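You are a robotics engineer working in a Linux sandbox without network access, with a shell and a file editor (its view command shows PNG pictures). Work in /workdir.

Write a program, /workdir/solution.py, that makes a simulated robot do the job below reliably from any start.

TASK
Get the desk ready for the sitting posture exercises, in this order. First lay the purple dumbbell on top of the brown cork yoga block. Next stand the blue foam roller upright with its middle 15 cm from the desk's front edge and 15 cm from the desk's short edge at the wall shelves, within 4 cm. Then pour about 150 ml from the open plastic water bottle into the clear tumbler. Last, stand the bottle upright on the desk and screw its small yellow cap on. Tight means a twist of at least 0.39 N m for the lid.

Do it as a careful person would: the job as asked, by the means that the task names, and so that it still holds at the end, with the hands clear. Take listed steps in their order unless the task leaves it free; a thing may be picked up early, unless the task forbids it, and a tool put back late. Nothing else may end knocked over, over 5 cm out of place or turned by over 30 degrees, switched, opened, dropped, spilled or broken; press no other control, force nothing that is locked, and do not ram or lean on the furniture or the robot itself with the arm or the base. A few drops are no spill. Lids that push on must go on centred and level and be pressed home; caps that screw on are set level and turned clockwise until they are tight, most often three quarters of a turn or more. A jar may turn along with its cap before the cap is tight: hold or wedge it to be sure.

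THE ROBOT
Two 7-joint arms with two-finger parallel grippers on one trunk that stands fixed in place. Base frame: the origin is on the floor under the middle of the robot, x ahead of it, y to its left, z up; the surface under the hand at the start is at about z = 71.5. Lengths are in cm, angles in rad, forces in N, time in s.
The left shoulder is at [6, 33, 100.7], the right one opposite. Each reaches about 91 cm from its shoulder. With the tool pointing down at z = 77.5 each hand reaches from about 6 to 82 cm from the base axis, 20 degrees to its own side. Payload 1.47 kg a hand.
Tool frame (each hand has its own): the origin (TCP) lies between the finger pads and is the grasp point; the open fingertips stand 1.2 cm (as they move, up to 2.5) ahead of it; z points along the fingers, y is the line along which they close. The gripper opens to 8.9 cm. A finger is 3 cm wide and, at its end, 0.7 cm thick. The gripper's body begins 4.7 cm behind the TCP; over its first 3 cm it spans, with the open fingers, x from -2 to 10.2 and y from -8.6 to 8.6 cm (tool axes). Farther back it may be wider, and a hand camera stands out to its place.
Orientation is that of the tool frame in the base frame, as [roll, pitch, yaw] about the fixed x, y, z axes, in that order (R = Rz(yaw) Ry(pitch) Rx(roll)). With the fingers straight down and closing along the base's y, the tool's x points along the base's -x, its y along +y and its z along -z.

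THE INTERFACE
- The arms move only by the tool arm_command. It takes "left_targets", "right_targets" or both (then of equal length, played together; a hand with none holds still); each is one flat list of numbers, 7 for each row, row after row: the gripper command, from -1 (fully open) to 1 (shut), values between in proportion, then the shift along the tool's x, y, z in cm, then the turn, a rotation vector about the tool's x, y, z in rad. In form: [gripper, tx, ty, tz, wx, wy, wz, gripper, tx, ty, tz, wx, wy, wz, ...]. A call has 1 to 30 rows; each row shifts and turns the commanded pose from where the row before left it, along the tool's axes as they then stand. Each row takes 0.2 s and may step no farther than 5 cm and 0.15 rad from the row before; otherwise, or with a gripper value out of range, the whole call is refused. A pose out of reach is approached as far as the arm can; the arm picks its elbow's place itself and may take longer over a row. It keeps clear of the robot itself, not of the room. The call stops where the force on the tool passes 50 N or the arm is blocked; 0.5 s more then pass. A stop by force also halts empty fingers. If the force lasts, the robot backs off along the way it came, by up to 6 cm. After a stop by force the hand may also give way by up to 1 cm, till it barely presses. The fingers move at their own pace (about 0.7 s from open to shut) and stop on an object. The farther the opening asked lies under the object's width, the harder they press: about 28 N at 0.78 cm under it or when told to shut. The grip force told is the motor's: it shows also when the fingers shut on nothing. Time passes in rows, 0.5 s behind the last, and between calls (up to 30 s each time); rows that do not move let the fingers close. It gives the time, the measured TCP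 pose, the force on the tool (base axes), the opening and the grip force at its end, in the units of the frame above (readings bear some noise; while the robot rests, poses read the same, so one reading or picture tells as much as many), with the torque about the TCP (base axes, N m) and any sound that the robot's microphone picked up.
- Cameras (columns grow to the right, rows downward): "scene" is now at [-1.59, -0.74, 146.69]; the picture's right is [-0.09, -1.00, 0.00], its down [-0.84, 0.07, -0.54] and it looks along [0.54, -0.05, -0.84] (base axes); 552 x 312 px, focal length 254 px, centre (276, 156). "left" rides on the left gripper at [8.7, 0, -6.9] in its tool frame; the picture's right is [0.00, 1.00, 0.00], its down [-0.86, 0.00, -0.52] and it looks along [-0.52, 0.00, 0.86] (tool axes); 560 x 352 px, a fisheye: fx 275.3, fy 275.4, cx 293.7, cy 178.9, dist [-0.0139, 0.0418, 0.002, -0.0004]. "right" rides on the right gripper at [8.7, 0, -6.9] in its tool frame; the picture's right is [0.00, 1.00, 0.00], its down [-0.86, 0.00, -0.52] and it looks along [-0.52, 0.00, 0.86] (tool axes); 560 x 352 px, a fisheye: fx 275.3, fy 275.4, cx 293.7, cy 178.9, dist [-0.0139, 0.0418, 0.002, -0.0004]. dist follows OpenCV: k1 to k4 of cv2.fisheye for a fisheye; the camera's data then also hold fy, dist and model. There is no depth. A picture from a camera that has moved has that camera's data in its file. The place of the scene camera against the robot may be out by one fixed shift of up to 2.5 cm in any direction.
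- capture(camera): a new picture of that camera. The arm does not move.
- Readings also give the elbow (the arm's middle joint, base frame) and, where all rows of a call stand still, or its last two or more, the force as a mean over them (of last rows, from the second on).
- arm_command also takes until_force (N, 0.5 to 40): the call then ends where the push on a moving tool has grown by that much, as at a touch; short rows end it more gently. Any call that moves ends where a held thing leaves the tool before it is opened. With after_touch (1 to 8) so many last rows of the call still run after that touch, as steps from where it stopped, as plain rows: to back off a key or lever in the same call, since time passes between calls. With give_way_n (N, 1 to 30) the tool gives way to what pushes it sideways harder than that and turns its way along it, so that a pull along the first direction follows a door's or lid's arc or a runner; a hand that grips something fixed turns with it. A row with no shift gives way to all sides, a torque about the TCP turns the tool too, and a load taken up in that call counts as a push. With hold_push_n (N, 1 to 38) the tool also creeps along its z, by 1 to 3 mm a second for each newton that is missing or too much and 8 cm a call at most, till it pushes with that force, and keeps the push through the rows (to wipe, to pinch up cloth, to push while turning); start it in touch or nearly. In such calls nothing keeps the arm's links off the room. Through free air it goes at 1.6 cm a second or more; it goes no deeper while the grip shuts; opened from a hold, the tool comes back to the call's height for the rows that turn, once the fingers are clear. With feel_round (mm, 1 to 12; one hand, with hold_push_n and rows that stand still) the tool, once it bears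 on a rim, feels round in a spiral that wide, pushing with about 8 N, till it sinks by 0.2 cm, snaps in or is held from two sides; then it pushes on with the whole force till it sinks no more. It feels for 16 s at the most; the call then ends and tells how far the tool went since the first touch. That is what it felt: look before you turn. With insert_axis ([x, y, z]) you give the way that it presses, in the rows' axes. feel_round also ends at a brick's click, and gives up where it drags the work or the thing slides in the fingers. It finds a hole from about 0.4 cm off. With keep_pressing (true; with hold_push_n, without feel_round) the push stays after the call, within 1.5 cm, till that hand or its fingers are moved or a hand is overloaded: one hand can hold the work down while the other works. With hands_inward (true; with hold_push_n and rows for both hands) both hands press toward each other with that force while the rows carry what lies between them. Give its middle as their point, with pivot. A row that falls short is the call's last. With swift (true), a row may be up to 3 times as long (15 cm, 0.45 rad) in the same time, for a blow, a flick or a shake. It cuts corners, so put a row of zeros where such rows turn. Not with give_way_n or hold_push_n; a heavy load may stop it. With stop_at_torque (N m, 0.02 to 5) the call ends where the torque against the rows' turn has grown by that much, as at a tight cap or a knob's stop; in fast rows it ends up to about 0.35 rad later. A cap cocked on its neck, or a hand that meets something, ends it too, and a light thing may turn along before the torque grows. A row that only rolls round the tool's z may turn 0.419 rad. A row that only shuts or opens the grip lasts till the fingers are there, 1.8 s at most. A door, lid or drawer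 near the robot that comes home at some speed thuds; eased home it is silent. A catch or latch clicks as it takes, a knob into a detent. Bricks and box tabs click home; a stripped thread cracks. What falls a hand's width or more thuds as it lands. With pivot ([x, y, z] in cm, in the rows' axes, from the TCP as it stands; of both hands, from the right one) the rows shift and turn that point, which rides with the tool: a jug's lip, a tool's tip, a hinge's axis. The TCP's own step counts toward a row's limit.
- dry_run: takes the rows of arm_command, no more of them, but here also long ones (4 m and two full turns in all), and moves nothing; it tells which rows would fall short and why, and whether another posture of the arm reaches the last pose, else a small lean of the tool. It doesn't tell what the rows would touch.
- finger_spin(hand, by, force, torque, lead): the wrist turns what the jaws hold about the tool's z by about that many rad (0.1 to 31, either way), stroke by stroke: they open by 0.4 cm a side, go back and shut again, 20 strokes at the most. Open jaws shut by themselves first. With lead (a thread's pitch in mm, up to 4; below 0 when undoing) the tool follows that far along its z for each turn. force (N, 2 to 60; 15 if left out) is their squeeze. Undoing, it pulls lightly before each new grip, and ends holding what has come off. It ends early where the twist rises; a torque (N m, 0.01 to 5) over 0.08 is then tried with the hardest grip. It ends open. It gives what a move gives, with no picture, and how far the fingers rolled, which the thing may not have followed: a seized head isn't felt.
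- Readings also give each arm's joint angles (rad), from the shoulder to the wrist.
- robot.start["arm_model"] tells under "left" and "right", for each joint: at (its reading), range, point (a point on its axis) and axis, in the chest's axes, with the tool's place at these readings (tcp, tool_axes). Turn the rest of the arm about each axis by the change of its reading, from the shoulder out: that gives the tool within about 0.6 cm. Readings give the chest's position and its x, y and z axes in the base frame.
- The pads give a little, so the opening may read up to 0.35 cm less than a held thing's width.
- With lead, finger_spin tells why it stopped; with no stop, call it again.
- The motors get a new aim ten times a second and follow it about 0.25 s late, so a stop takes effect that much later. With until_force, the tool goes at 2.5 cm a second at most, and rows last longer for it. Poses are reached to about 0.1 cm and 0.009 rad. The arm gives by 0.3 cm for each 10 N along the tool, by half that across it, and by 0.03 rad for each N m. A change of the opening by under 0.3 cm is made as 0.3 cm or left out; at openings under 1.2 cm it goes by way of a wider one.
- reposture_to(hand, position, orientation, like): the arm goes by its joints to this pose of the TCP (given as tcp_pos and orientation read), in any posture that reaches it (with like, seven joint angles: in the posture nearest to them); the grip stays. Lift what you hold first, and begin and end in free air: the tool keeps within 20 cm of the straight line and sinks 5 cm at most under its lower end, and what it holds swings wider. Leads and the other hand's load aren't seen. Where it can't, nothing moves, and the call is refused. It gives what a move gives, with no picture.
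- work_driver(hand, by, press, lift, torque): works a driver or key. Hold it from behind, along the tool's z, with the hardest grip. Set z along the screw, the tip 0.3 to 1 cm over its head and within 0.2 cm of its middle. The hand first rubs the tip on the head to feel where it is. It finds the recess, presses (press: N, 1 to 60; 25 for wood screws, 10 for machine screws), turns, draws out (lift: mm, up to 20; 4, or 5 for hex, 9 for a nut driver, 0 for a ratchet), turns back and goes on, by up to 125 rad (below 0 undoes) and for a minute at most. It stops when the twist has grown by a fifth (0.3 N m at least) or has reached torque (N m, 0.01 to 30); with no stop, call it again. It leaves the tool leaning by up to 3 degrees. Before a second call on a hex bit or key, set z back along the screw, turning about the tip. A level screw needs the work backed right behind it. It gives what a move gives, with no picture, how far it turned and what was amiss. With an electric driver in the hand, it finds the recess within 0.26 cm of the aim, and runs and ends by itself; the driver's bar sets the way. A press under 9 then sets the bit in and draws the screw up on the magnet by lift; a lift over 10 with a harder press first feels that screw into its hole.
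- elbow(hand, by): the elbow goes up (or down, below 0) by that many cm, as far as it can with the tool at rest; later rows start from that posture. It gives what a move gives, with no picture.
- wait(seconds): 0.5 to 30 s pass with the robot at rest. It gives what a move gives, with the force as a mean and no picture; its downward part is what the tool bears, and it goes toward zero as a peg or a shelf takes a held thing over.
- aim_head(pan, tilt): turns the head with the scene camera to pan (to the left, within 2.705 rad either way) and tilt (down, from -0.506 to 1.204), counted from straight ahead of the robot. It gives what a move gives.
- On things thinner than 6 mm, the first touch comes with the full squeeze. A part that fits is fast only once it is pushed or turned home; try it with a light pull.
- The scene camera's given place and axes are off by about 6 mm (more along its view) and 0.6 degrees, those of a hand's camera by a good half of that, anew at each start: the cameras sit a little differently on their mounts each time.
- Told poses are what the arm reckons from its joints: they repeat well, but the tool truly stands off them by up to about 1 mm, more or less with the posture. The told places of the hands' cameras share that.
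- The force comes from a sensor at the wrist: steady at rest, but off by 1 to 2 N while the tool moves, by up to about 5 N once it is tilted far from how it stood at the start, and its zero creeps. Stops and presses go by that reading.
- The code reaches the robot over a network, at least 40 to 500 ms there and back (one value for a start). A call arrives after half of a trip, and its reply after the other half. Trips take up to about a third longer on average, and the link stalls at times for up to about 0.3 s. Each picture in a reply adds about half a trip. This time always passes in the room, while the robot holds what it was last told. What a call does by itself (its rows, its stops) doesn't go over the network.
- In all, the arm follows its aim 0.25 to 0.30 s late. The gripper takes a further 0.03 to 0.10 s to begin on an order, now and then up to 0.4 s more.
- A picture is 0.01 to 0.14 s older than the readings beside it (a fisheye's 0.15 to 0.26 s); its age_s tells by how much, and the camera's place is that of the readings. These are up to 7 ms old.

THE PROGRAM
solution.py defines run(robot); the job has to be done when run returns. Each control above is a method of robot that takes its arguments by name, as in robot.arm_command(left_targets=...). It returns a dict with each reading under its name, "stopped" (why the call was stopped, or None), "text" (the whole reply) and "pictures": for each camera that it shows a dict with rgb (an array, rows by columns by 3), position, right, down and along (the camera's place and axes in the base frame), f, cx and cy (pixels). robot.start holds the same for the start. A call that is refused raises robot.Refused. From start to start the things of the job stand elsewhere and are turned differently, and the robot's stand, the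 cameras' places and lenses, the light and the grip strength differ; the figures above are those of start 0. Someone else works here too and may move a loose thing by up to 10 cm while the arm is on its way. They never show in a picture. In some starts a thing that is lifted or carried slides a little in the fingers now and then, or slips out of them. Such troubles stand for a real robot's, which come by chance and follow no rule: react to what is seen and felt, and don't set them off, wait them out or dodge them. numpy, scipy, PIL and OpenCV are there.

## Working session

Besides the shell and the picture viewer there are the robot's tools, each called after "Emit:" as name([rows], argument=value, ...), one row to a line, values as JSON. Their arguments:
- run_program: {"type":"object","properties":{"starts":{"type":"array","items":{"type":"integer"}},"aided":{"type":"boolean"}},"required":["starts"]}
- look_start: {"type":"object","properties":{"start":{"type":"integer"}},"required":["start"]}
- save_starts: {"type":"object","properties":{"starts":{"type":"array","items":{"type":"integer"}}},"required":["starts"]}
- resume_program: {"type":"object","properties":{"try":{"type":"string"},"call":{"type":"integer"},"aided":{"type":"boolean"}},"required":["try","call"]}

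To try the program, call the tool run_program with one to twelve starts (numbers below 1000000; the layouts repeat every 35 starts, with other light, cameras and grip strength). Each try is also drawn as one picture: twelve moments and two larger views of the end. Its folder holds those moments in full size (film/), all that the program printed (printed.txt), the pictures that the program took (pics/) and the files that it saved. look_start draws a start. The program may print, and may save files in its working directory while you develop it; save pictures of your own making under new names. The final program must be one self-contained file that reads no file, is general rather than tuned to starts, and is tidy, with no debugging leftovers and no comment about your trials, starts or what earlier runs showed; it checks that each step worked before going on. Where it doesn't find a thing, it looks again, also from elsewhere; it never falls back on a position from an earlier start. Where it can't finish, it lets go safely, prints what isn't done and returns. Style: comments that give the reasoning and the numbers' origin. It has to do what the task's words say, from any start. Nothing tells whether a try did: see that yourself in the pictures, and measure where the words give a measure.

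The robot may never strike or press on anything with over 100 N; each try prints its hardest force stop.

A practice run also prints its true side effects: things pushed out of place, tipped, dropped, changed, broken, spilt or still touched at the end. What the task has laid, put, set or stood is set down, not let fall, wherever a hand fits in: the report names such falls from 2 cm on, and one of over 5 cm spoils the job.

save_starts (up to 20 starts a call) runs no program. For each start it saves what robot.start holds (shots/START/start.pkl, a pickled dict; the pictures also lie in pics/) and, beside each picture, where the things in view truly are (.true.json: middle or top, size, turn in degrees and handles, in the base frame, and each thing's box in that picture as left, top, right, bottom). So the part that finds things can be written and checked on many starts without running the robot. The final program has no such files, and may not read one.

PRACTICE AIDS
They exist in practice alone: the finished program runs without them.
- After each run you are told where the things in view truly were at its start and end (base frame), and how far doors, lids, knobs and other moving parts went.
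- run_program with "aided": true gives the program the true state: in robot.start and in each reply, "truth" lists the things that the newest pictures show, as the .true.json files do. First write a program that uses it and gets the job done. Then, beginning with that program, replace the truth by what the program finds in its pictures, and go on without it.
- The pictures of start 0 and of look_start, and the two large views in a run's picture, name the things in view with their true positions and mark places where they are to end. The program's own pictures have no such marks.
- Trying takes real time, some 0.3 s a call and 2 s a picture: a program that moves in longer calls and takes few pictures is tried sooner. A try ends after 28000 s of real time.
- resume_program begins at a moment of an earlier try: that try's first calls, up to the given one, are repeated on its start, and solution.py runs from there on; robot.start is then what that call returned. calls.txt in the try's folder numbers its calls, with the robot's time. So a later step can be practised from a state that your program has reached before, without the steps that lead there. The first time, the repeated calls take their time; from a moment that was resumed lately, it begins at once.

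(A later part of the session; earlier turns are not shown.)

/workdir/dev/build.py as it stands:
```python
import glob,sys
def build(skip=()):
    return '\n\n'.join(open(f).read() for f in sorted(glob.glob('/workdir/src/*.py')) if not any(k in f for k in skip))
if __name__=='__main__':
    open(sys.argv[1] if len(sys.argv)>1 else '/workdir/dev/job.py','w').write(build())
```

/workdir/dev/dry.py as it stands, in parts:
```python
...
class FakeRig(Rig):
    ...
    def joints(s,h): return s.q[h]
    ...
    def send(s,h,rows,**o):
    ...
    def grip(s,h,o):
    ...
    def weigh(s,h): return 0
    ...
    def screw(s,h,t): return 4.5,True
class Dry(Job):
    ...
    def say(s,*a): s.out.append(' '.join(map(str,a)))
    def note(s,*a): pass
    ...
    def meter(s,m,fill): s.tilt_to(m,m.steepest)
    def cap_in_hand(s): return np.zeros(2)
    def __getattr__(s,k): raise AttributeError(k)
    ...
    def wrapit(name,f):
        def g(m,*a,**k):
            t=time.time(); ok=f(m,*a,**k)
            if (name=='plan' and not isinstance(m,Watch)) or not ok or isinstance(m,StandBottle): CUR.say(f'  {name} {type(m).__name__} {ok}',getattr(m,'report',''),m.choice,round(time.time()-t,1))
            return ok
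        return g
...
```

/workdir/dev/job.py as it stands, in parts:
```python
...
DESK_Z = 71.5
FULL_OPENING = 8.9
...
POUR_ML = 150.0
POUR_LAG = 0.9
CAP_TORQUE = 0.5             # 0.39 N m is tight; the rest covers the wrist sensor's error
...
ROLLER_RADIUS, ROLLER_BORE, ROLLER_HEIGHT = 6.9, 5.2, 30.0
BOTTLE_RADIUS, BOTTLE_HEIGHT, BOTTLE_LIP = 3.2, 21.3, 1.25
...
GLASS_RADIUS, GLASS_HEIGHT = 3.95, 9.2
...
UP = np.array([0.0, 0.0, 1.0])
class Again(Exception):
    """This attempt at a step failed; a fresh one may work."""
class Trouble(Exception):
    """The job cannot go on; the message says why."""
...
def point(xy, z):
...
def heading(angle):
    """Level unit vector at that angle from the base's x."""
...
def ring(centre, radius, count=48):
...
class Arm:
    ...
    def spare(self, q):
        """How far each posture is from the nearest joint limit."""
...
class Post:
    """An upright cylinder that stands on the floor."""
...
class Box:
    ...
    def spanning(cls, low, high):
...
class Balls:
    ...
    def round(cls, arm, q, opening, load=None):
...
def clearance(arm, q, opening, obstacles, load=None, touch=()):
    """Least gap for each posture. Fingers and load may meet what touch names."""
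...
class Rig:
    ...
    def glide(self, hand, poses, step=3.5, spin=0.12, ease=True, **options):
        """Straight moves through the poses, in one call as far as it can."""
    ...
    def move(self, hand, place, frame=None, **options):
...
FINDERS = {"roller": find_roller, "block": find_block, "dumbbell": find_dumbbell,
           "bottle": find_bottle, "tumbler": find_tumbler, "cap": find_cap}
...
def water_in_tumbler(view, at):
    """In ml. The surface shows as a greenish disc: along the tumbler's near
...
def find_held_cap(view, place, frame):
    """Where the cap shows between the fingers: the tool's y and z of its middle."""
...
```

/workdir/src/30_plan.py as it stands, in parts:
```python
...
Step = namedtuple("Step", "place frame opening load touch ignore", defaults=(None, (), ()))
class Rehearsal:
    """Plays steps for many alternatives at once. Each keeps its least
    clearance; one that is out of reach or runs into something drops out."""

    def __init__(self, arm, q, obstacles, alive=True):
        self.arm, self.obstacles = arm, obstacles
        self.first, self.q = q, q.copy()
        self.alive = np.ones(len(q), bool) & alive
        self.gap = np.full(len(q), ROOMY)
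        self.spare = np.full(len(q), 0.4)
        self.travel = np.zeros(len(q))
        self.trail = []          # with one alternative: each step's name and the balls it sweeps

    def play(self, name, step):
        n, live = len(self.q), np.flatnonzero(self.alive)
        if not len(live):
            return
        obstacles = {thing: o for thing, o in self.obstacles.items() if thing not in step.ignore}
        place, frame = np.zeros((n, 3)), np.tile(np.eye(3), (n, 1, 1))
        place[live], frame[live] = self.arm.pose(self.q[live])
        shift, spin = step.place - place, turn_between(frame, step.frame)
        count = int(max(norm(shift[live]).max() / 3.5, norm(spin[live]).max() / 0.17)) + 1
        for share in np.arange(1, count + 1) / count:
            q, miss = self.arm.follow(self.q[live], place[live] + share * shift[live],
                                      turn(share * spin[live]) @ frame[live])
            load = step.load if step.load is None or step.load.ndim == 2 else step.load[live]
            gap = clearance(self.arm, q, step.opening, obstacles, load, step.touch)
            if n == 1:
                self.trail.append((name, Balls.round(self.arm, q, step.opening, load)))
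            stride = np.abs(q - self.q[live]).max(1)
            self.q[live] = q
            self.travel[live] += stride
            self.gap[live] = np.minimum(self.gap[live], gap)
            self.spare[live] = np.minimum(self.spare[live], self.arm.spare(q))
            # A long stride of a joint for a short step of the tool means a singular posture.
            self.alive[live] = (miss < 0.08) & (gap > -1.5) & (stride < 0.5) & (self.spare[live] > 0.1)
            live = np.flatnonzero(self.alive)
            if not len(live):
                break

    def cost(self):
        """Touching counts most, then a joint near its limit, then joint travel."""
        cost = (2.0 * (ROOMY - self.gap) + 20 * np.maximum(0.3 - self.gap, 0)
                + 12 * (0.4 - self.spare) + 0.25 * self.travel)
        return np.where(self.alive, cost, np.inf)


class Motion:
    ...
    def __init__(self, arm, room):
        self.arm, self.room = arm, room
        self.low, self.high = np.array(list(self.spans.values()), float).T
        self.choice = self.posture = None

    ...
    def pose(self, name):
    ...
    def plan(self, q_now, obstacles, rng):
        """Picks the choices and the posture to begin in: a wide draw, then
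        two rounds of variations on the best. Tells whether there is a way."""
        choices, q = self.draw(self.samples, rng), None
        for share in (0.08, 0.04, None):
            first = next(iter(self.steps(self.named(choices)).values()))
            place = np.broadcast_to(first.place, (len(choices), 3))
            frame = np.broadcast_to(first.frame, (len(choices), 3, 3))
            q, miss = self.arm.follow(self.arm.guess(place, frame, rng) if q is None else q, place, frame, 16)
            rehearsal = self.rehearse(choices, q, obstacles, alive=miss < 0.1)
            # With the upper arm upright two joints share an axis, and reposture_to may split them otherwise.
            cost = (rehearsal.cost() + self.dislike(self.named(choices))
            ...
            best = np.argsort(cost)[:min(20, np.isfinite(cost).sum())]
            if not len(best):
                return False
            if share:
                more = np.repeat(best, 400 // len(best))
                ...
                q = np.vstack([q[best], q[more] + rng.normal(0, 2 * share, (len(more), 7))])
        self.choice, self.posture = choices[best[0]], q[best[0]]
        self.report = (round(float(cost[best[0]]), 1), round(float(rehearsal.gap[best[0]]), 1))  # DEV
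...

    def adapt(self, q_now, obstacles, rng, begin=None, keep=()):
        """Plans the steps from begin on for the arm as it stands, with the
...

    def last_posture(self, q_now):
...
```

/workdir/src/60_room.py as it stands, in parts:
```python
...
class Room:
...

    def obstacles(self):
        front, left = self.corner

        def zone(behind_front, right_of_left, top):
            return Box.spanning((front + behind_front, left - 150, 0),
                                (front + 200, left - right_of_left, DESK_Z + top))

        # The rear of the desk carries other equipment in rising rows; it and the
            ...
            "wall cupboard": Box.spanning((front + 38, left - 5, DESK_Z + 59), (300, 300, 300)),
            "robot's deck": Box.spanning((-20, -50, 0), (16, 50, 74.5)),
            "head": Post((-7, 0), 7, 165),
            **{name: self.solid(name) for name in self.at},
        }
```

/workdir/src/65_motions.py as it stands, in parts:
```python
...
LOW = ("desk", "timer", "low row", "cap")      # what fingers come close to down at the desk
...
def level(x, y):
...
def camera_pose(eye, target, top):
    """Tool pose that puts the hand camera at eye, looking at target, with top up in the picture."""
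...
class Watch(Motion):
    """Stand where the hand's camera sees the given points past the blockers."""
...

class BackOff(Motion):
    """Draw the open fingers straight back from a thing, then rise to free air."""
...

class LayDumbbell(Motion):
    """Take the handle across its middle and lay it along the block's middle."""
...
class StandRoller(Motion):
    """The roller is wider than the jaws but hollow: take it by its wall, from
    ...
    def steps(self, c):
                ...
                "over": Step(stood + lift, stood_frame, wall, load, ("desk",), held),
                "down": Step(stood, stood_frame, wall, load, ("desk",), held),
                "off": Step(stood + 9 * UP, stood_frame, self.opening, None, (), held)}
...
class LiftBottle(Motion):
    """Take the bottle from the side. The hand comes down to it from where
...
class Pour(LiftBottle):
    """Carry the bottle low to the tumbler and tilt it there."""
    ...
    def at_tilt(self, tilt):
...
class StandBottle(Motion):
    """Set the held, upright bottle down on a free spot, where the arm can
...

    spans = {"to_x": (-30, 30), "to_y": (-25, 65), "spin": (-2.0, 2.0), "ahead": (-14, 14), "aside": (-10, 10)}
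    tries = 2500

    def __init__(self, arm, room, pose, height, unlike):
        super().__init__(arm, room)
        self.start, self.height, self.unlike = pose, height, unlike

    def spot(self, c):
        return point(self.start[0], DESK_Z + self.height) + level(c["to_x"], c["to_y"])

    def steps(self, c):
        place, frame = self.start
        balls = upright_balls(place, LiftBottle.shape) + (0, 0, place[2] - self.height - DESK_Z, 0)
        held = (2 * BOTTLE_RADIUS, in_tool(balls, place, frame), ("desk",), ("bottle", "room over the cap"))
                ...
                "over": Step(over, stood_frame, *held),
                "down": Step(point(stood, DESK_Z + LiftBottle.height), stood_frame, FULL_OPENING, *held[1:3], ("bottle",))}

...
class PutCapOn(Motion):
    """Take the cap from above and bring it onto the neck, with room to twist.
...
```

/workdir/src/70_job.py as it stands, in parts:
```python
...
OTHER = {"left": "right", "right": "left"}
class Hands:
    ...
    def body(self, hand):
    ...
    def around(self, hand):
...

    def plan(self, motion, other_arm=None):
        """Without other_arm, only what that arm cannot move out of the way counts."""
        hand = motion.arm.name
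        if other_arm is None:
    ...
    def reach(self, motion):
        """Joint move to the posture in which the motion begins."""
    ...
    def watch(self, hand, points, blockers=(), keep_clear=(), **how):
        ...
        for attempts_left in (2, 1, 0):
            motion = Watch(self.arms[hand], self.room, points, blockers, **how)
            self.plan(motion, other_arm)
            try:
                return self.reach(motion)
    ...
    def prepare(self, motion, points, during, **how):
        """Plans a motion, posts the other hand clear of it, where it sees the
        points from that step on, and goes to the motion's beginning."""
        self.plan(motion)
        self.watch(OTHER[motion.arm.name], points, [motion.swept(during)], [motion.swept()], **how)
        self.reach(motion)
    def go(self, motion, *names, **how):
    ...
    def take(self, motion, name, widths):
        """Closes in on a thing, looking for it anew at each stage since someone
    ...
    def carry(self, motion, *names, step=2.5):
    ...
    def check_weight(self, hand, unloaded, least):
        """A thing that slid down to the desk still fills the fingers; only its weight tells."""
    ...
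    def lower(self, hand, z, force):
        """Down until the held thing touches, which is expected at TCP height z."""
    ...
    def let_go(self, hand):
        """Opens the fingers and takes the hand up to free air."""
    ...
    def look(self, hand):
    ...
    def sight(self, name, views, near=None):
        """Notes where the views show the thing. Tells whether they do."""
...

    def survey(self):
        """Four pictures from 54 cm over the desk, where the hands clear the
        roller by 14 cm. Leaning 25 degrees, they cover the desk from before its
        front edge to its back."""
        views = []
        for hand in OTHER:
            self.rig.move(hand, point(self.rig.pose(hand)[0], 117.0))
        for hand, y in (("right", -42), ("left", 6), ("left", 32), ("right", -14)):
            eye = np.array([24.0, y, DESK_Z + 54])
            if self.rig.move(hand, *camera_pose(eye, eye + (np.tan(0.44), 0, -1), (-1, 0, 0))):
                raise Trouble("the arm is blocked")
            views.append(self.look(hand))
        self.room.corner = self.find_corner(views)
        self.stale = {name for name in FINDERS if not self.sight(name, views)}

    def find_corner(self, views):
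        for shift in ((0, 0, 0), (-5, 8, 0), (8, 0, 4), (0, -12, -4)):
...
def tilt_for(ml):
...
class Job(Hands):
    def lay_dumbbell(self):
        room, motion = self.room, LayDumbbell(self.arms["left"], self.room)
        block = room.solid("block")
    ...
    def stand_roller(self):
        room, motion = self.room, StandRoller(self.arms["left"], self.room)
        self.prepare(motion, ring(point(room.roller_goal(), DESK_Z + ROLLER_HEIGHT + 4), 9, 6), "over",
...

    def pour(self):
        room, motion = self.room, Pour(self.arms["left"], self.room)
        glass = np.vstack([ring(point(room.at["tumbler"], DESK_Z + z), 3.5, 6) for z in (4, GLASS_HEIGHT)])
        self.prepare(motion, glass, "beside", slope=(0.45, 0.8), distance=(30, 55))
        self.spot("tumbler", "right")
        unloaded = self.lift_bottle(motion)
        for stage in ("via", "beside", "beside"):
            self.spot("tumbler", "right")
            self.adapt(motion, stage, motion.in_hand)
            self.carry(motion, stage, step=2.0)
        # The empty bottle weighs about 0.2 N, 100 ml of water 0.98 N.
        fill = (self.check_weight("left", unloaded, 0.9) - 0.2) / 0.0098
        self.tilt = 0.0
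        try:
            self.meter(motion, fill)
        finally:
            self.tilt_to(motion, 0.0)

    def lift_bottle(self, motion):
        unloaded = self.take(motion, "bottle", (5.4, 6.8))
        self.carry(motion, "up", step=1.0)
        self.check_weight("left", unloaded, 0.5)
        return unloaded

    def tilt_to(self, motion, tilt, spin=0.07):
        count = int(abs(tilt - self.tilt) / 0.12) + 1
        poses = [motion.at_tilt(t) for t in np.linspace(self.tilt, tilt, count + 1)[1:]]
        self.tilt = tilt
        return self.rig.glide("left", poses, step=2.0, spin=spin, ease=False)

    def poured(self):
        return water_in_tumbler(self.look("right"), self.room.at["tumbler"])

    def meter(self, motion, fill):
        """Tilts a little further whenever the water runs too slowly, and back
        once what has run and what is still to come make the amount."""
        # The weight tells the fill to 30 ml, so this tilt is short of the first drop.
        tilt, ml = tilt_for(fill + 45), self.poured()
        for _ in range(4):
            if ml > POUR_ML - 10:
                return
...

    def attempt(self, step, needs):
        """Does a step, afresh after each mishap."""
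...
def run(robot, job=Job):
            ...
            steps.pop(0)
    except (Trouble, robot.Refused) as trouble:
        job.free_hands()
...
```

```bash
cd /workdir; cat > dev/ed.py <<'E'
def sub(f,a,b,n=1):
    f='/workdir/'+f; s=open(f).read(); assert s.count(a)==n,(f,a,s.count(a)); open(f,'w').write(s.replace(a,b))
def between(f,a,b,new):
    f='/workdir/'+f; s=open(f).read(); i=s.index(a); j=s.index(b,i) if b else len(s); open(f,'w').write(s[:i]+new+s[j:])
E
python3 - <<'E'
import sys; sys.path.insert(0,'dev'); from ed import *
P='src/30_plan.py'; M='src/65_motions.py'; Jb='src/70_job.py'
sub(P,'''    clearance; one that is out of reach or runs into something drops out."""

    def __init__(self, arm, q, obstacles, alive=True):
        self.arm, self.obstacles = arm, obstacles
        self.first, self.q = q, q.copy()
''','''    clearance; one that is out of reach or runs into something drops out.
    Without obstacles it is the replay of a chosen way, and leaves a trail."""

    def __init__(self, arm, q, obstacles, alive=True):
        self.arm, self.obstacles, self.q = arm, obstacles, q.copy()
''')
sub(P,"# with one alternative: each step's name and the balls it sweeps","# each step's name and the balls that it sweeps")
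between(P,'            gap = clearance(self.arm, q, step.opening','    def cost(self):','''            stride = np.abs(q - self.q[live]).max(1)
            self.q[live] = q
            if not self.obstacles:
                self.trail.append((name, Balls.round(self.arm, q, step.opening, load)))
                continue
            gap = clearance(self.arm, q, step.opening, obstacles, load, step.touch)
            self.travel[live] += stride
            self.gap[live] = np.minimum(self.gap[live], gap)
            self.spare[live] = np.minimum(self.spare[live], self.arm.spare(q))
            # A long stride of a joint for a short step of the tool means a singular posture.
            self.alive[live] = (miss < 0.08) & (gap > -1.5) & (stride < 0.5) & (self.spare[live] > 0.1)
            live = np.flatnonzero(self.alive)
            if not len(live):
                break

''')
sub(P,'''        self.arm, self.room = arm, room
        self.low''','''        self.arm, self.hand, self.room = arm, arm.name, room
        self.cost, self.gap = np.inf, -np.inf
        self.low''')
sub(P,'''two rounds of variations on the best. Tells whether there is a way."""''','''rounds of variations on the best. An earlier call's result stays if it was better."""''')
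sub(P,'for share in (0.08, 0.04, None):','for share in (0.1, 0.06, 0.03, None):')
sub(P,'''            if not len(best):
                return False
''','''            if not len(best):
                return
''')
between(P,'        self.choice, self.posture = choices[best[0]]','    def adapt','''        if cost[best[0]] < self.cost:
            self.choice, self.posture = choices[best[0]], q[best[0]]
            self.cost, self.gap = cost[best[0]], rehearsal.gap[best[0]]

''')
between(M,'class BackOff','class LayDumbbell','''class Survey(Motion):
    """Two pictures from 54 cm over the desk, where the hand clears the roller
    by 14 cm. Leaning 25 degrees, they reach from before the desk's front edge
    to its back, and the fingers hide only the back."""

    spans = {"yaw": (-0.4, 0.4), "aside": (-3, 3)}
    samples, least_gap = 500, 1.0

    def steps(self, c):
        steps, ahead = {}, heading(c["yaw"])
        for name, y in zip(("first", "second"), (6, 32) if self.hand == "left" else (-42, -14)):
            eye = np.array([24.0, y, DESK_Z + 54]) + level(0 * c["aside"], c["aside"])
            steps[name] = Step(*camera_pose(eye, eye + np.tan(0.44) * ahead - UP, -ahead), FULL_OPENING)
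        return steps

    def dislike(self, c):
        return 10 * np.abs(c["yaw"]) + 0.2 * np.abs(c["aside"])


class BackOff(Motion):
    """Draw the open fingers straight back from a thing, then rise to free air."""

    spans = {"back": (4, 8), "rise": (0, 18), "ahead": (-12, 12), "aside": (-12, 12)}
    least_gap = -1.4

    def __init__(self, arm, room, pose, opening, thing):
        super().__init__(arm, room)
        self.start, self.opening, self.thing = pose, opening, thing

    def steps(self, c):
        place, frame = self.start
        back = place + c["back"][:, None] * (0.2 * UP - frame[:, 2])
        away = back + level(c["ahead"], c["aside"]) + UP * c["rise"][:, None]
        return {"back": Step(back, frame, self.opening, None, LOW + ("block", "other arm"), (self.thing,)),
                "away": Step(away, frame, self.opening)}

    def dislike(self, c):
        return 8 - c["back"] + 0.6 * (18 - c["rise"]) + 0.1 * np.hypot(c["ahead"], c["aside"])


''')
sub(M,'"to_y": (-25, 65)','"to_y": (-25, 55)')
sub('src/60_room.py','''    def obstacles(self):
        front, left = self.corner
''','''    def obstacles(self):
        robot = {"deck": Box.spanning((-20, -50, 0), (16, 50, 74.5)), "head": Post((-7, 0), 7, 165)}
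        if self.corner is None:      # nothing is seen yet: stay near, and above the tallest thing
            return {**robot, "unseen things": Box.spanning((17, -200, 0), (200, 200, DESK_Z + ROLLER_HEIGHT + 1)),
                    "unseen furniture": Box.spanning((58, -200, 0), (200, 200, 300))}
        front, left = self.corner
''')
sub('src/60_room.py','''            "robot's deck": Box.spanning((-20, -50, 0), (16, 50, 74.5)),
            "head": Post((-7, 0), 7, 165),
''','''            **robot,
''')
between(Jb,'    def plan(self, motion','    def adapt','''    def plan(self, *motions, other_arm=None):
        """Plans the motions and gives the best. Without other_arm, only what
        that arm cannot move out of the way counts."""
        for _ in range(3):
            for motion in motions:
                shoulder = self.arms[OTHER[motion.hand]].shoulder
                fixed = Balls(np.float32([shoulder + z * UP for z in (-15, 0, 8)]), np.float32([9, 15, 14]))
                motion.plan(self.rig.joints(motion.hand), {**self.room.obstacles(), "other arm": other_arm or fixed}, self.rng)
            best = min(motions, key=lambda motion: motion.cost)
            if best.gap > best.least_gap + 1.0:
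                break
        if best.gap < best.least_gap:
            raise Again("no clear way for the arm")
        return best

''')
s=open(Jb).read().replace('motion.arm.name','motion.hand'); open(Jb,'w').write(s)
sub(Jb,'''            motion = Watch(self.arms[hand], self.room, points, blockers, **how)
            self.plan(motion, other_arm)
''','''            motion = self.plan(Watch(self.arms[hand], self.room, points, blockers, **how), other_arm=other_arm)
''')
sub(Jb,'''        """Plans a motion, posts the other hand clear of it, where it sees the
        points from that step on, and goes to the motion's beginning."""
        self.plan(motion)
''','''        """Posts the other hand clear of a planned motion, where it sees the
        points from that step on, and goes to the motion's beginning."""
''')
sub(Jb,'room, motion = self.room, LayDumbbell(self.arms["left"], self.room)','room, motion = self.room, self.plan(LayDumbbell(self.arms["left"], self.room))')
sub(Jb,'room, motion = self.room, StandRoller(self.arms["left"], self.room)','room, motion = self.room, self.plan(StandRoller(self.arms["left"], self.room))')
between(Jb,'    def survey(self):','    def find_corner','''    def survey(self):
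        views = []
        for hand in OTHER:
            self.rig.move(hand, point(self.rig.pose(hand)[0], 117.0))
        for hand in ("right", "left"):
            motion = Survey(self.arms[hand], self.room)
            if not motion.adapt(self.rig.joints(hand), self.around(hand), self.rng):
                self.reach(self.plan(motion, other_arm=self.body(OTHER[hand])))
            for name in ("first", "second"):
                self.go(motion, name)
                views.append(self.look(hand))
        self.room.corner = self.find_corner(views)
        self.stale = {name for name in FINDERS if not self.sight(name, views)}

''')
sub(M,'(6, 32) if self.hand == "left" else (-42, -14)','(6, 32) if self.hand == "left" else (-14, -42)')
between(Jb,'    def pour(self):','    def attempt(','''    def pour(self):
        room = self.room
        motion = self.plan(*[Pour(arm, room) for arm in self.arms.values()])
        glass = np.vstack([ring(point(room.at["tumbler"], DESK_Z + z), 3.5, 6) for z in (4, GLASS_HEIGHT)])
        self.prepare(motion, glass, "beside", slope=(0.45, 0.8), distance=(30, 55))
        self.spot("tumbler", OTHER[motion.hand])
        unloaded = self.lift_bottle(motion)
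        for stage in ("via", "beside", "beside"):
            self.spot("tumbler", OTHER[motion.hand])
            self.adapt(motion, stage, motion.in_hand)
            self.carry(motion, stage, step=2.0)
        # The empty bottle weighs about 0.2 N, 100 ml of water 0.98 N.
        fill = (self.check_weight(motion.hand, unloaded, 0.9) - 0.2) / 0.0098
        self.tilt = 0.0
        try:
            self.meter(motion, fill)
        finally:
            self.tilt_to(motion, 0.0)

    def lift_bottle(self, motion):
        unloaded = self.take(motion, "bottle", (5.4, 6.8))
        self.carry(motion, "up", step=1.0)
        self.check_weight(motion.hand, unloaded, 0.5)
        return unloaded

    def tilt_to(self, motion, tilt, spin=0.07):
        count = int(abs(tilt - self.tilt) / 0.12) + 1
        poses = [motion.at_tilt(t) for t in np.linspace(self.tilt, tilt, count + 1)[1:]]
        self.tilt = tilt
        return self.rig.glide(motion.hand, poses, step=2.0, spin=spin, ease=False)

    def poured(self, motion):
        return water_in_tumbler(self.look(OTHER[motion.hand]), self.room.at["tumbler"])

    def meter(self, motion, fill):
        """Tilts a little further whenever the water runs too slowly, and back
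        once what has run and what is still to come make the amount."""
        # The weight tells the fill to 30 ml, so this tilt is short of the first drop.
        tilt, ml = tilt_for(fill + 45), self.poured(motion)
        for _ in range(4):
            if ml > POUR_ML - 10:
                return
            self.tilt_to(motion, tilt)
            flow, clock = 0.0, self.rig.now["clock"]
            for _ in range(45):
                before, ml = ml, max(ml, self.poured(motion))
                flow, clock = (ml - before) / (self.rig.now["clock"] - clock), self.rig.now["clock"]
                self.note(tilt, ml, flow)  # DEV
                if ml + POUR_LAG * flow > POUR_ML - 3:
                    break
                if flow < np.interp(POUR_ML - ml, (10, 60), (4, 16)):
                    tilt = min(tilt + np.interp(POUR_ML - ml, (10, 60), (0.008, 0.02)), motion.steepest)
                self.tilt_to(motion, tilt)
            self.tilt_to(motion, tilt - 0.25)
            self.rig.weigh(motion.hand)
            ml = self.poured(motion)
            self.note(tilt, ml, None)  # DEV
            tilt -= 0.02
        raise Trouble(f"only {ml:.0f} ml came out of the bottle")

    def plan_stand_and_cap(self, hand):
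        """A spot for the held bottle, and the other hand's way with the cap."""
        room, arm, q = self.room, self.arms[hand], self.rig.joints(hand)
        obstacles = {**self.around(hand), "room over the cap": Post(room.at["cap"], 6.0, DESK_Z + 35)}
        plans = []
        for _ in range(6):
            stand = StandBottle(arm, room, self.rig.pose(hand), [plan[0].pose("down")[0] for plan in plans])
            if stand.adapt(q, obstacles, self.rng):
                room.at["bottle"] = point(stand.pose("down")[0], 0.0)
                holder = Balls.round(arm, stand.last_posture(q), 2 * BOTTLE_RADIUS)
                cap = PutCapOn(self.arms[OTHER[hand]], room)
                cap.plan(self.rig.joints(cap.hand), {**room.obstacles(), "other arm": holder}, self.rng)
                plans.append((stand, cap))
                if cap.gap > 0.7:
                    break
        plans = [plan for plan in plans if plan[1].gap > plan[1].least_gap]
        if not plans:
            raise Again("no spot for the bottle suits both arms")
        return min(plans, key=lambda plan: plan[1].cost)

    def stand_bottle(self, motion):
        """Lets the bottle settle on its foot, then holds it again for the cap."""
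        self.room.at["bottle"] = point(motion.pose("down")[0], 0.0)
        self.carry(motion, "via", "over", step=2.0)
        if not self.lower(motion.hand, DESK_Z + LiftBottle.height, 3.5):
            raise Again("the bottle did not meet the desk")
        self.rig.grip(motion.hand, 7.4)
        self.go(motion, "down", step=0.5)
        if not 5.4 < self.rig.grip(motion.hand, 0.0) < 6.8:
            raise Again("the bottle does not stand between the fingers")

    def screw_cap_on(self):
        room, rig = self.room, self.rig
        if not self.held:
            lift = self.plan(*[LiftBottle(arm, room) for arm in self.arms.values()])
            self.prepare(lift, ring(point(room.at["bottle"], DESK_Z + 10), 3, 4), "up")
            self.lift_bottle(lift)
        stand, motion = self.plan_stand_and_cap(*self.held)
        self.stand_bottle(stand)
        self.reach(motion)
        self.take(motion, "cap", (2.6, 3.5))
        taken = self.cap_in_hand(motion.hand)
        self.carry(motion, "up")
        for _ in range(4):
            self.carry(motion, "over")
            if self.seat_cap(motion, taken):
                break
        else:
            raise Again("the cap does not go onto the neck")
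        turned, tight = rig.screw(motion.hand, CAP_TORQUE)
        print("screw", turned, tight)  # DEV
        room.at.pop("cap")
        self.let_go(motion.hand)
        self.let_go(stand.hand)

    def cap_in_hand(self, hand):
        return find_held_cap(self.look(hand), *self.rig.pose(hand))

    def seat_cap(self, motion, taken):
        """Sets the held cap on the neck. Tells whether it went down over the lip."""
        rig, hand = self.rig, motion.hand
        for _ in range(3):
            if self.spot("bottle", hand) < 0.8:
                break
            self.carry(motion, "over")
        held = self.cap_in_hand(hand)
        # The fingers centre the cap, so what shows of an offset along their line is the camera's error.
        seat, frame = motion.pose("down")
        seat = seat - held[0] * frame[:, 1] + (held[1] - taken[1]) * UP
        rig.move(hand, seat + 1.8 * UP, frame, step=1.5)
        self.lower(hand, seat[2], 4)
        print("seat", taken, held, rig.pose(hand)[0][2] - seat[2])  # DEV
        # On the lip it stands 0.65 cm higher than when it is seated.
        if rig.pose(hand)[0][2] > seat[2] + 0.3:
            rig.send(hand, [np.zeros(6)] * 3, hold_push_n=8, feel_round=6)
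            print("felt", rig.pose(hand)[0][2] - seat[2], rig.now["stopped"])  # DEV
        return rig.pose(hand)[0][2] < seat[2] + 0.3

''')
sub(M,'''pose, height, unlike):
        super().__init__(arm, room)
        self.start, self.height, self.unlike = pose, height, unlike''','''pose, unlike):
        super().__init__(arm, room)
        self.start, self.unlike = pose, unlike''')
sub(M,'return point(self.start[0], DESK_Z + self.height) + level(c["to_x"]','return point(self.start[0], DESK_Z + LiftBottle.height) + level(c["to_x"]')
sub(M,'place[2] - self.height - DESK_Z','place[2] - LiftBottle.height - DESK_Z')
sub(M,'Step(point(stood, DESK_Z + LiftBottle.height), stood_frame,','Step(stood, stood_frame,')
sub(Jb,'except (Trouble, robot.Refused) as trouble','except (Trouble, Again, robot.Refused) as trouble')
between('dev/dry.py',"            if (name=='plan'","            return ok","            if (name=='plan' and not isinstance(m,(Watch,Survey))) or ok is False or isinstance(m,StandBottle): CUR.say(f'  {name} {type(m).__name__} {m.hand[0]} {ok} ({m.cost:.1f}, {m.gap:.1f})',m.choice,round(time.time()-t,1))\n")
sub('dev/dry.py','def cap_in_hand(s)','def cap_in_hand(s,h)')
E
python3 dev/build.py; cd dev; (OMP_NUM_THREADS=1 timeout 1500 python3 dry.py all > ../tmp/dry.txt 2>&1 &) ; sleep 240; cat ../tmp/dry.txt | cut -c1-150 | head -120
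```

```text
== 0 None 29s travel 8 bottle [ 43.8  -14.66]: The job is done.
  plan LayDumbbell l None (5.6, 1.5) [ 0.15 -0.46  0.18  1.03 -0.02 13.3  -6.81  0.  ] 3.1
  plan StandRoller l None (0.9, 2.5) [ 0.62 -0.26 -0.    0.07 -0.38  0.01  0.01] 4.0
  plan Pour l None (2.8, 2.1) [-1.06  0.2   0.42  1.35  1.55  1.07] 3.4
  plan Pour r None (3.5, 2.1) [-1.9   0.2  -0.79  1.32  2.78  0.45] 3.2
  adapt StandBottle l True (inf, -inf) [15.15 21.69  0.34  6.53  4.67] 2.4
  plan PutCapOn r None (4.5, 1.2) [ 2.34 -0.02] 3.5
== 1 None 133s travel 12 bottle [40.65  5.74]: screw_cap_on: no route for the left arm; trying again | Stopped: the cap is nowhere to be seen. Not don
  plan LayDumbbell l None (6.1, 0.9) [  0.22  -0.12  -0.13  -0.23  -0.02   2.29 -19.17   0.43] 3.0
  plan StandRoller l None (1.0, 2.5) [-0.91  0.2  -0.15 -0.1   0.86  0.03  0.02] 3.4
  plan Pour l None (9.2, 0.6) [ 0.7   0.04 -0.65 -1.54 -2.94 -2.54] 2.4
  plan Pour r None (5.9, 1.7) [-1.23  0.18 -1.3   0.97  5.96 -5.66] 3.8
  adapt StandBottle r True (inf, -inf) [14.87 39.5   1.17 -0.46  2.74] 2.7
  plan PutCapOn l None (43.6, -1.2) [ 1.27 -0.5 ] 2.1
  adapt StandBottle r True (inf, -inf) [21.4  46.62  1.8   0.07  0.4 ] 2.5
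  plan PutCapOn l None (39.7, -1.2) [-1.34  0.21] 1.4
  adapt StandBottle r True (inf, -inf) [18.87 28.65  1.21 -3.18  3.02] 2.0
  plan PutCapOn l None (inf, -inf) None 0.1
  adapt StandBottle r True (inf, -inf) [12.84 40.38  1.13 -6.18 -1.17] 2.3
  plan PutCapOn l None (19.6, -0.3) [-2.41  0.6 ] 2.3
  adapt StandBottle r True (inf, -inf) [18.95 41.46  1.67 -9.68  8.35] 2.6
  plan PutCapOn l None (28.3, -0.7) [-0.94  0.55] 2.4
  adapt StandBottle r True (inf, -inf) [23.11 37.04  1.56 -0.73 -2.09] 2.5
  plan PutCapOn l None (inf, -inf) None 0.1
  adapt BackOff r False (inf, -inf) None 0.0
== 2 None 28s travel 14 bottle [ 42.43 -16.56]: The job is done.
  adapt Survey r False (inf, -inf) None 0.1
  plan LayDumbbell l None (3.3, 2.5) [-0.74  0.21 -0.24 -0.33  0.01  0.27 -4.31  0.  ] 3.5
  plan StandRoller l None (1.2, 2.5) [-0.91  0.64  0.08  1.05  0.71  0.02  0.02] 2.9
  plan Pour l None (3.2, 2.1) [-1.17  0.18 -0.12  1.33  1.   -0.6 ] 3.4
  plan Pour r None (4.3, 1.7) [-1.9   0.2  -0.99  1.29 -1.22  4.52] 3.1
  adapt StandBottle l True (inf, -inf) [ 7.56  5.98  0.2   0.13 -1.81] 2.6
  plan PutCapOn r None (2.3, 2.5) [ 1.86 -0.04] 4.4
== 3 None 66s travel 16 bottle [31.83  1.18]: stand_roller: no route for the left arm; trying again | The job is done.
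  plan LayDumbbell l None (11.3, 0.5) [ 0.6  -0.35  0.43  1.7   0.13 11.15 -5.04 14.85] 2.3
  plan LayDumbbell l None (11.3, 0.5) [ 0.6  -0.35  0.43  1.7   0.13 11.15 -5.04 14.85] 2.4
  plan LayDumbbell l None (9.9, 0.7) [ 0.34 -0.35  0.4   2.88  0.04  9.54 -6.15 13.43] 2.2
  plan StandRoller l None (1.4, 2.5) [ 0.75 -0.38  0.13  0.64 -1.06  0.01  0.02] 3.4
  plan StandRoller l None (1.3, 2.5) [ 1.03 -0.28 -0.19  0.08 -0.09 -0.01 -0.01] 3.5
  plan Pour l None (5.6, 1.9) [ 0.52  0.16 -0.15 -1.06  1.54 -1.6 ] 2.6
  plan Pour r None (4.5, 2.1) [-1.51  0.19 -0.54  0.84 -4.21  3.16] 3.2
two vias
  adapt StandBottle r True (inf, -inf) [ 0.99 19.56  0.45 -0.13  0.09] 2.6
  plan PutCapOn l None (39.8, -1.2) [-0.85  0.06] 2.0
  adapt StandBottle r True (inf, -inf) [11.8  15.21  0.86  2.79 -4.93] 2.7
  plan PutCapOn l None (inf, -inf) None 0.1
  adapt StandBottle r True (inf, -inf) [ 3.86 19.87  0.63  7.05 -3.32] 2.5
  plan PutCapOn l None (43.5, -1.4) [-2.49  0.66] 1.5
  adapt StandBottle r True (inf, -inf) [10.27 23.52  0.9  -9.66  3.69] 2.7
  plan PutCapOn l None (inf, -inf) None 0.1
  adapt StandBottle r True (inf, -inf) [ 6.28 23.98  0.94 -4.14  1.08] 2.5
  plan PutCapOn l None (30.6, -0.8) [-1.15 -0.25] 2.2
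  adapt StandBottle r True (inf, -inf) [-4.43 21.7   0.4  -0.17  1.28] 2.6
  plan PutCapOn l None (10.7, 0.1) [-1.85  0.39] 3.0
== 4 None 43s travel 15 bottle [41.68 -7.47]: The job is done.
  plan LayDumbbell l None (6.4, 1.4) [ -0.16   0.45   0.15   1.44  -0.08   4.59 -10.74   0.  ] 2.5
  plan StandRoller l None (1.1, 2.5) [-0.15  0.26 -0.02  1.14  0.97 -0.03  0.02] 3.4
  plan Pour l None (8.9, 1.0) [-0.41  0.17 -0.86  1.3  -3.81 -4.24] 2.0
  plan Pour r None (10.6, 0.3) [ 0.67  0.03  0.77 -1.2  -1.44 -1.19] 2.2
  adapt StandBottle l False (inf, -inf) None 1.7
  adapt StandBottle l True (inf, -inf) [ 6.97 -2.68  0.49 -3.1   0.12] 1.7
  plan PutCapOn r None (11.2, 0.1) [ 2.67 -0.14] 3.6
  adapt StandBottle l True (inf, -inf) [ 5.49 -1.67  0.55  1.94 -1.54] 1.8
  plan PutCapOn r None (6.2, 0.5) [-2.58 -1.09] 3.6
  adapt StandBottle l False (inf, -inf) None 2.0
  adapt StandBottle l True (inf, -inf) [ 4.78 -2.61  0.37  0.24 -1.02] 1.8
  plan PutCapOn r None (16.5, -0.2) [ 2.64 -0.03] 3.2
  adapt StandBottle l False (inf, -inf) None 1.7
== 5 None 47s travel 15 bottle [41.04  4.97]: The job is done.
  adapt Survey r False (inf, -inf) None 0.1
  plan LayDumbbell l None (3.7, 2.5) [-0.15  0.35 -0.18 -0.92 -0.08  0.94 -4.83  0.  ] 3.5
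  plan StandRoller l None (1.0, 2.5) [ 1.14 -0.83 -0.16 -0.29 -0.46 -0.02  0.  ] 3.6
  plan Pour l None (4.4, 1.5) [-1.13  0.2   0.46  1.3   6.11 -0.05] 3.7
  plan Pour r None (4.0, 2.1) [-1.64  0.18 -0.76  1.35  5.07  0.67] 3.6
  adapt StandBottle r True (inf, -inf) [15.24 38.59  1.59  1.79 -9.91] 2.8
  plan PutCapOn l None (inf, -inf) None 0.1
  adapt StandBottle r True (inf, -inf) [10.46 44.19  1.69 -3.64 -4.77] 3.0
  plan PutCapOn l None (17.4, -0.2) [-1.39  0.21] 2.7
  adapt StandBottle r True (inf, -inf) [-1.42 -6.3   0.6  -2.62  1.04] 2.5
  plan PutCapOn l None (inf, -inf) None 0.7
  adapt StandBottle r True (inf, -inf) [18.61 41.91  1.71  2.11 -5.62] 2.5
  plan PutCapOn l None (inf, -inf) None 0.1
  adapt StandBottle r True (inf, -inf) [ 3.43 41.76  1.26  0.36 -3.13] 3.0
  plan PutCapOn l None (5.5, 0.8) [-2.05 -0.02] 3.4
== 6 None 39s travel 17 bottle [39.03  0.13]: The job is done.
  plan LayDumbbell l None (6.0, 0.9) [-0.12 -0.06 -0.02  2.26 -0.01  6.02 -5.13  1.24] 3.4
  plan StandRoller l None (1.2, 2.5) [ 0.15  0.47 -0.04 -1.55  0.17  0.03  0.03] 4.1
  plan Pour l None (9.2, 1.3) [ 0.43  0.2  -0.2  -1.1  -3.28 -6.14] 2.4
  plan Pour r None (6.0, 0.9) [-1.85  0.2  -0.89  1.41  2.29 -3.27] 3.2
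  adapt StandBottle r True (inf, -inf) [14.71 16.87  1.23  3.12 -6.01] 3.5
  plan PutCapOn l None (inf, -inf) None 0.2
  adapt StandBottle r True (inf, -inf) [ 7.64 22.54  1.24 -1.41  0.31] 3.2
  plan PutCapOn l None (5.5, 1.0) [-2.05  0.09] 3.7
== 7 None 36s travel 15 bottle [38.66  9.38]: The job is done.
  plan LayDumbbell l None (4.7, 1.8) [ -0.46   0.18  -0.11  -1.18  -0.12   6.47 -17.69   0.26] 3.4
  plan StandRoller l None (0.8, 2.5) [ 0.32 -0.47 -0.02 -0.27 -0.26 -0.03 -0.01] 3.8
  plan Pour l None (4.1, 1.8) [ 0.79  0.15  0.02 -1.34 -0.08 -0.15] 3.0
  plan Pour r None (3.7, 2.1) [-1.64  0.2  -1.03  1.35 -2.18  0.96] 3.8
  adapt StandBottle r True (inf, -inf) [13.41 23.61  1.97  2.66 -4.02] 2.6
  plan PutCapOn l None (14.3, 0.0) [-0.86  0.1 ] 2.9
  adapt StandBottle r True (inf, -inf) [ 0.87 26.27  1.55  4.44 -1.46] 2.6
  plan PutCapOn l None (7.7, 1.1) [-0.63  0.01] 4.0
```

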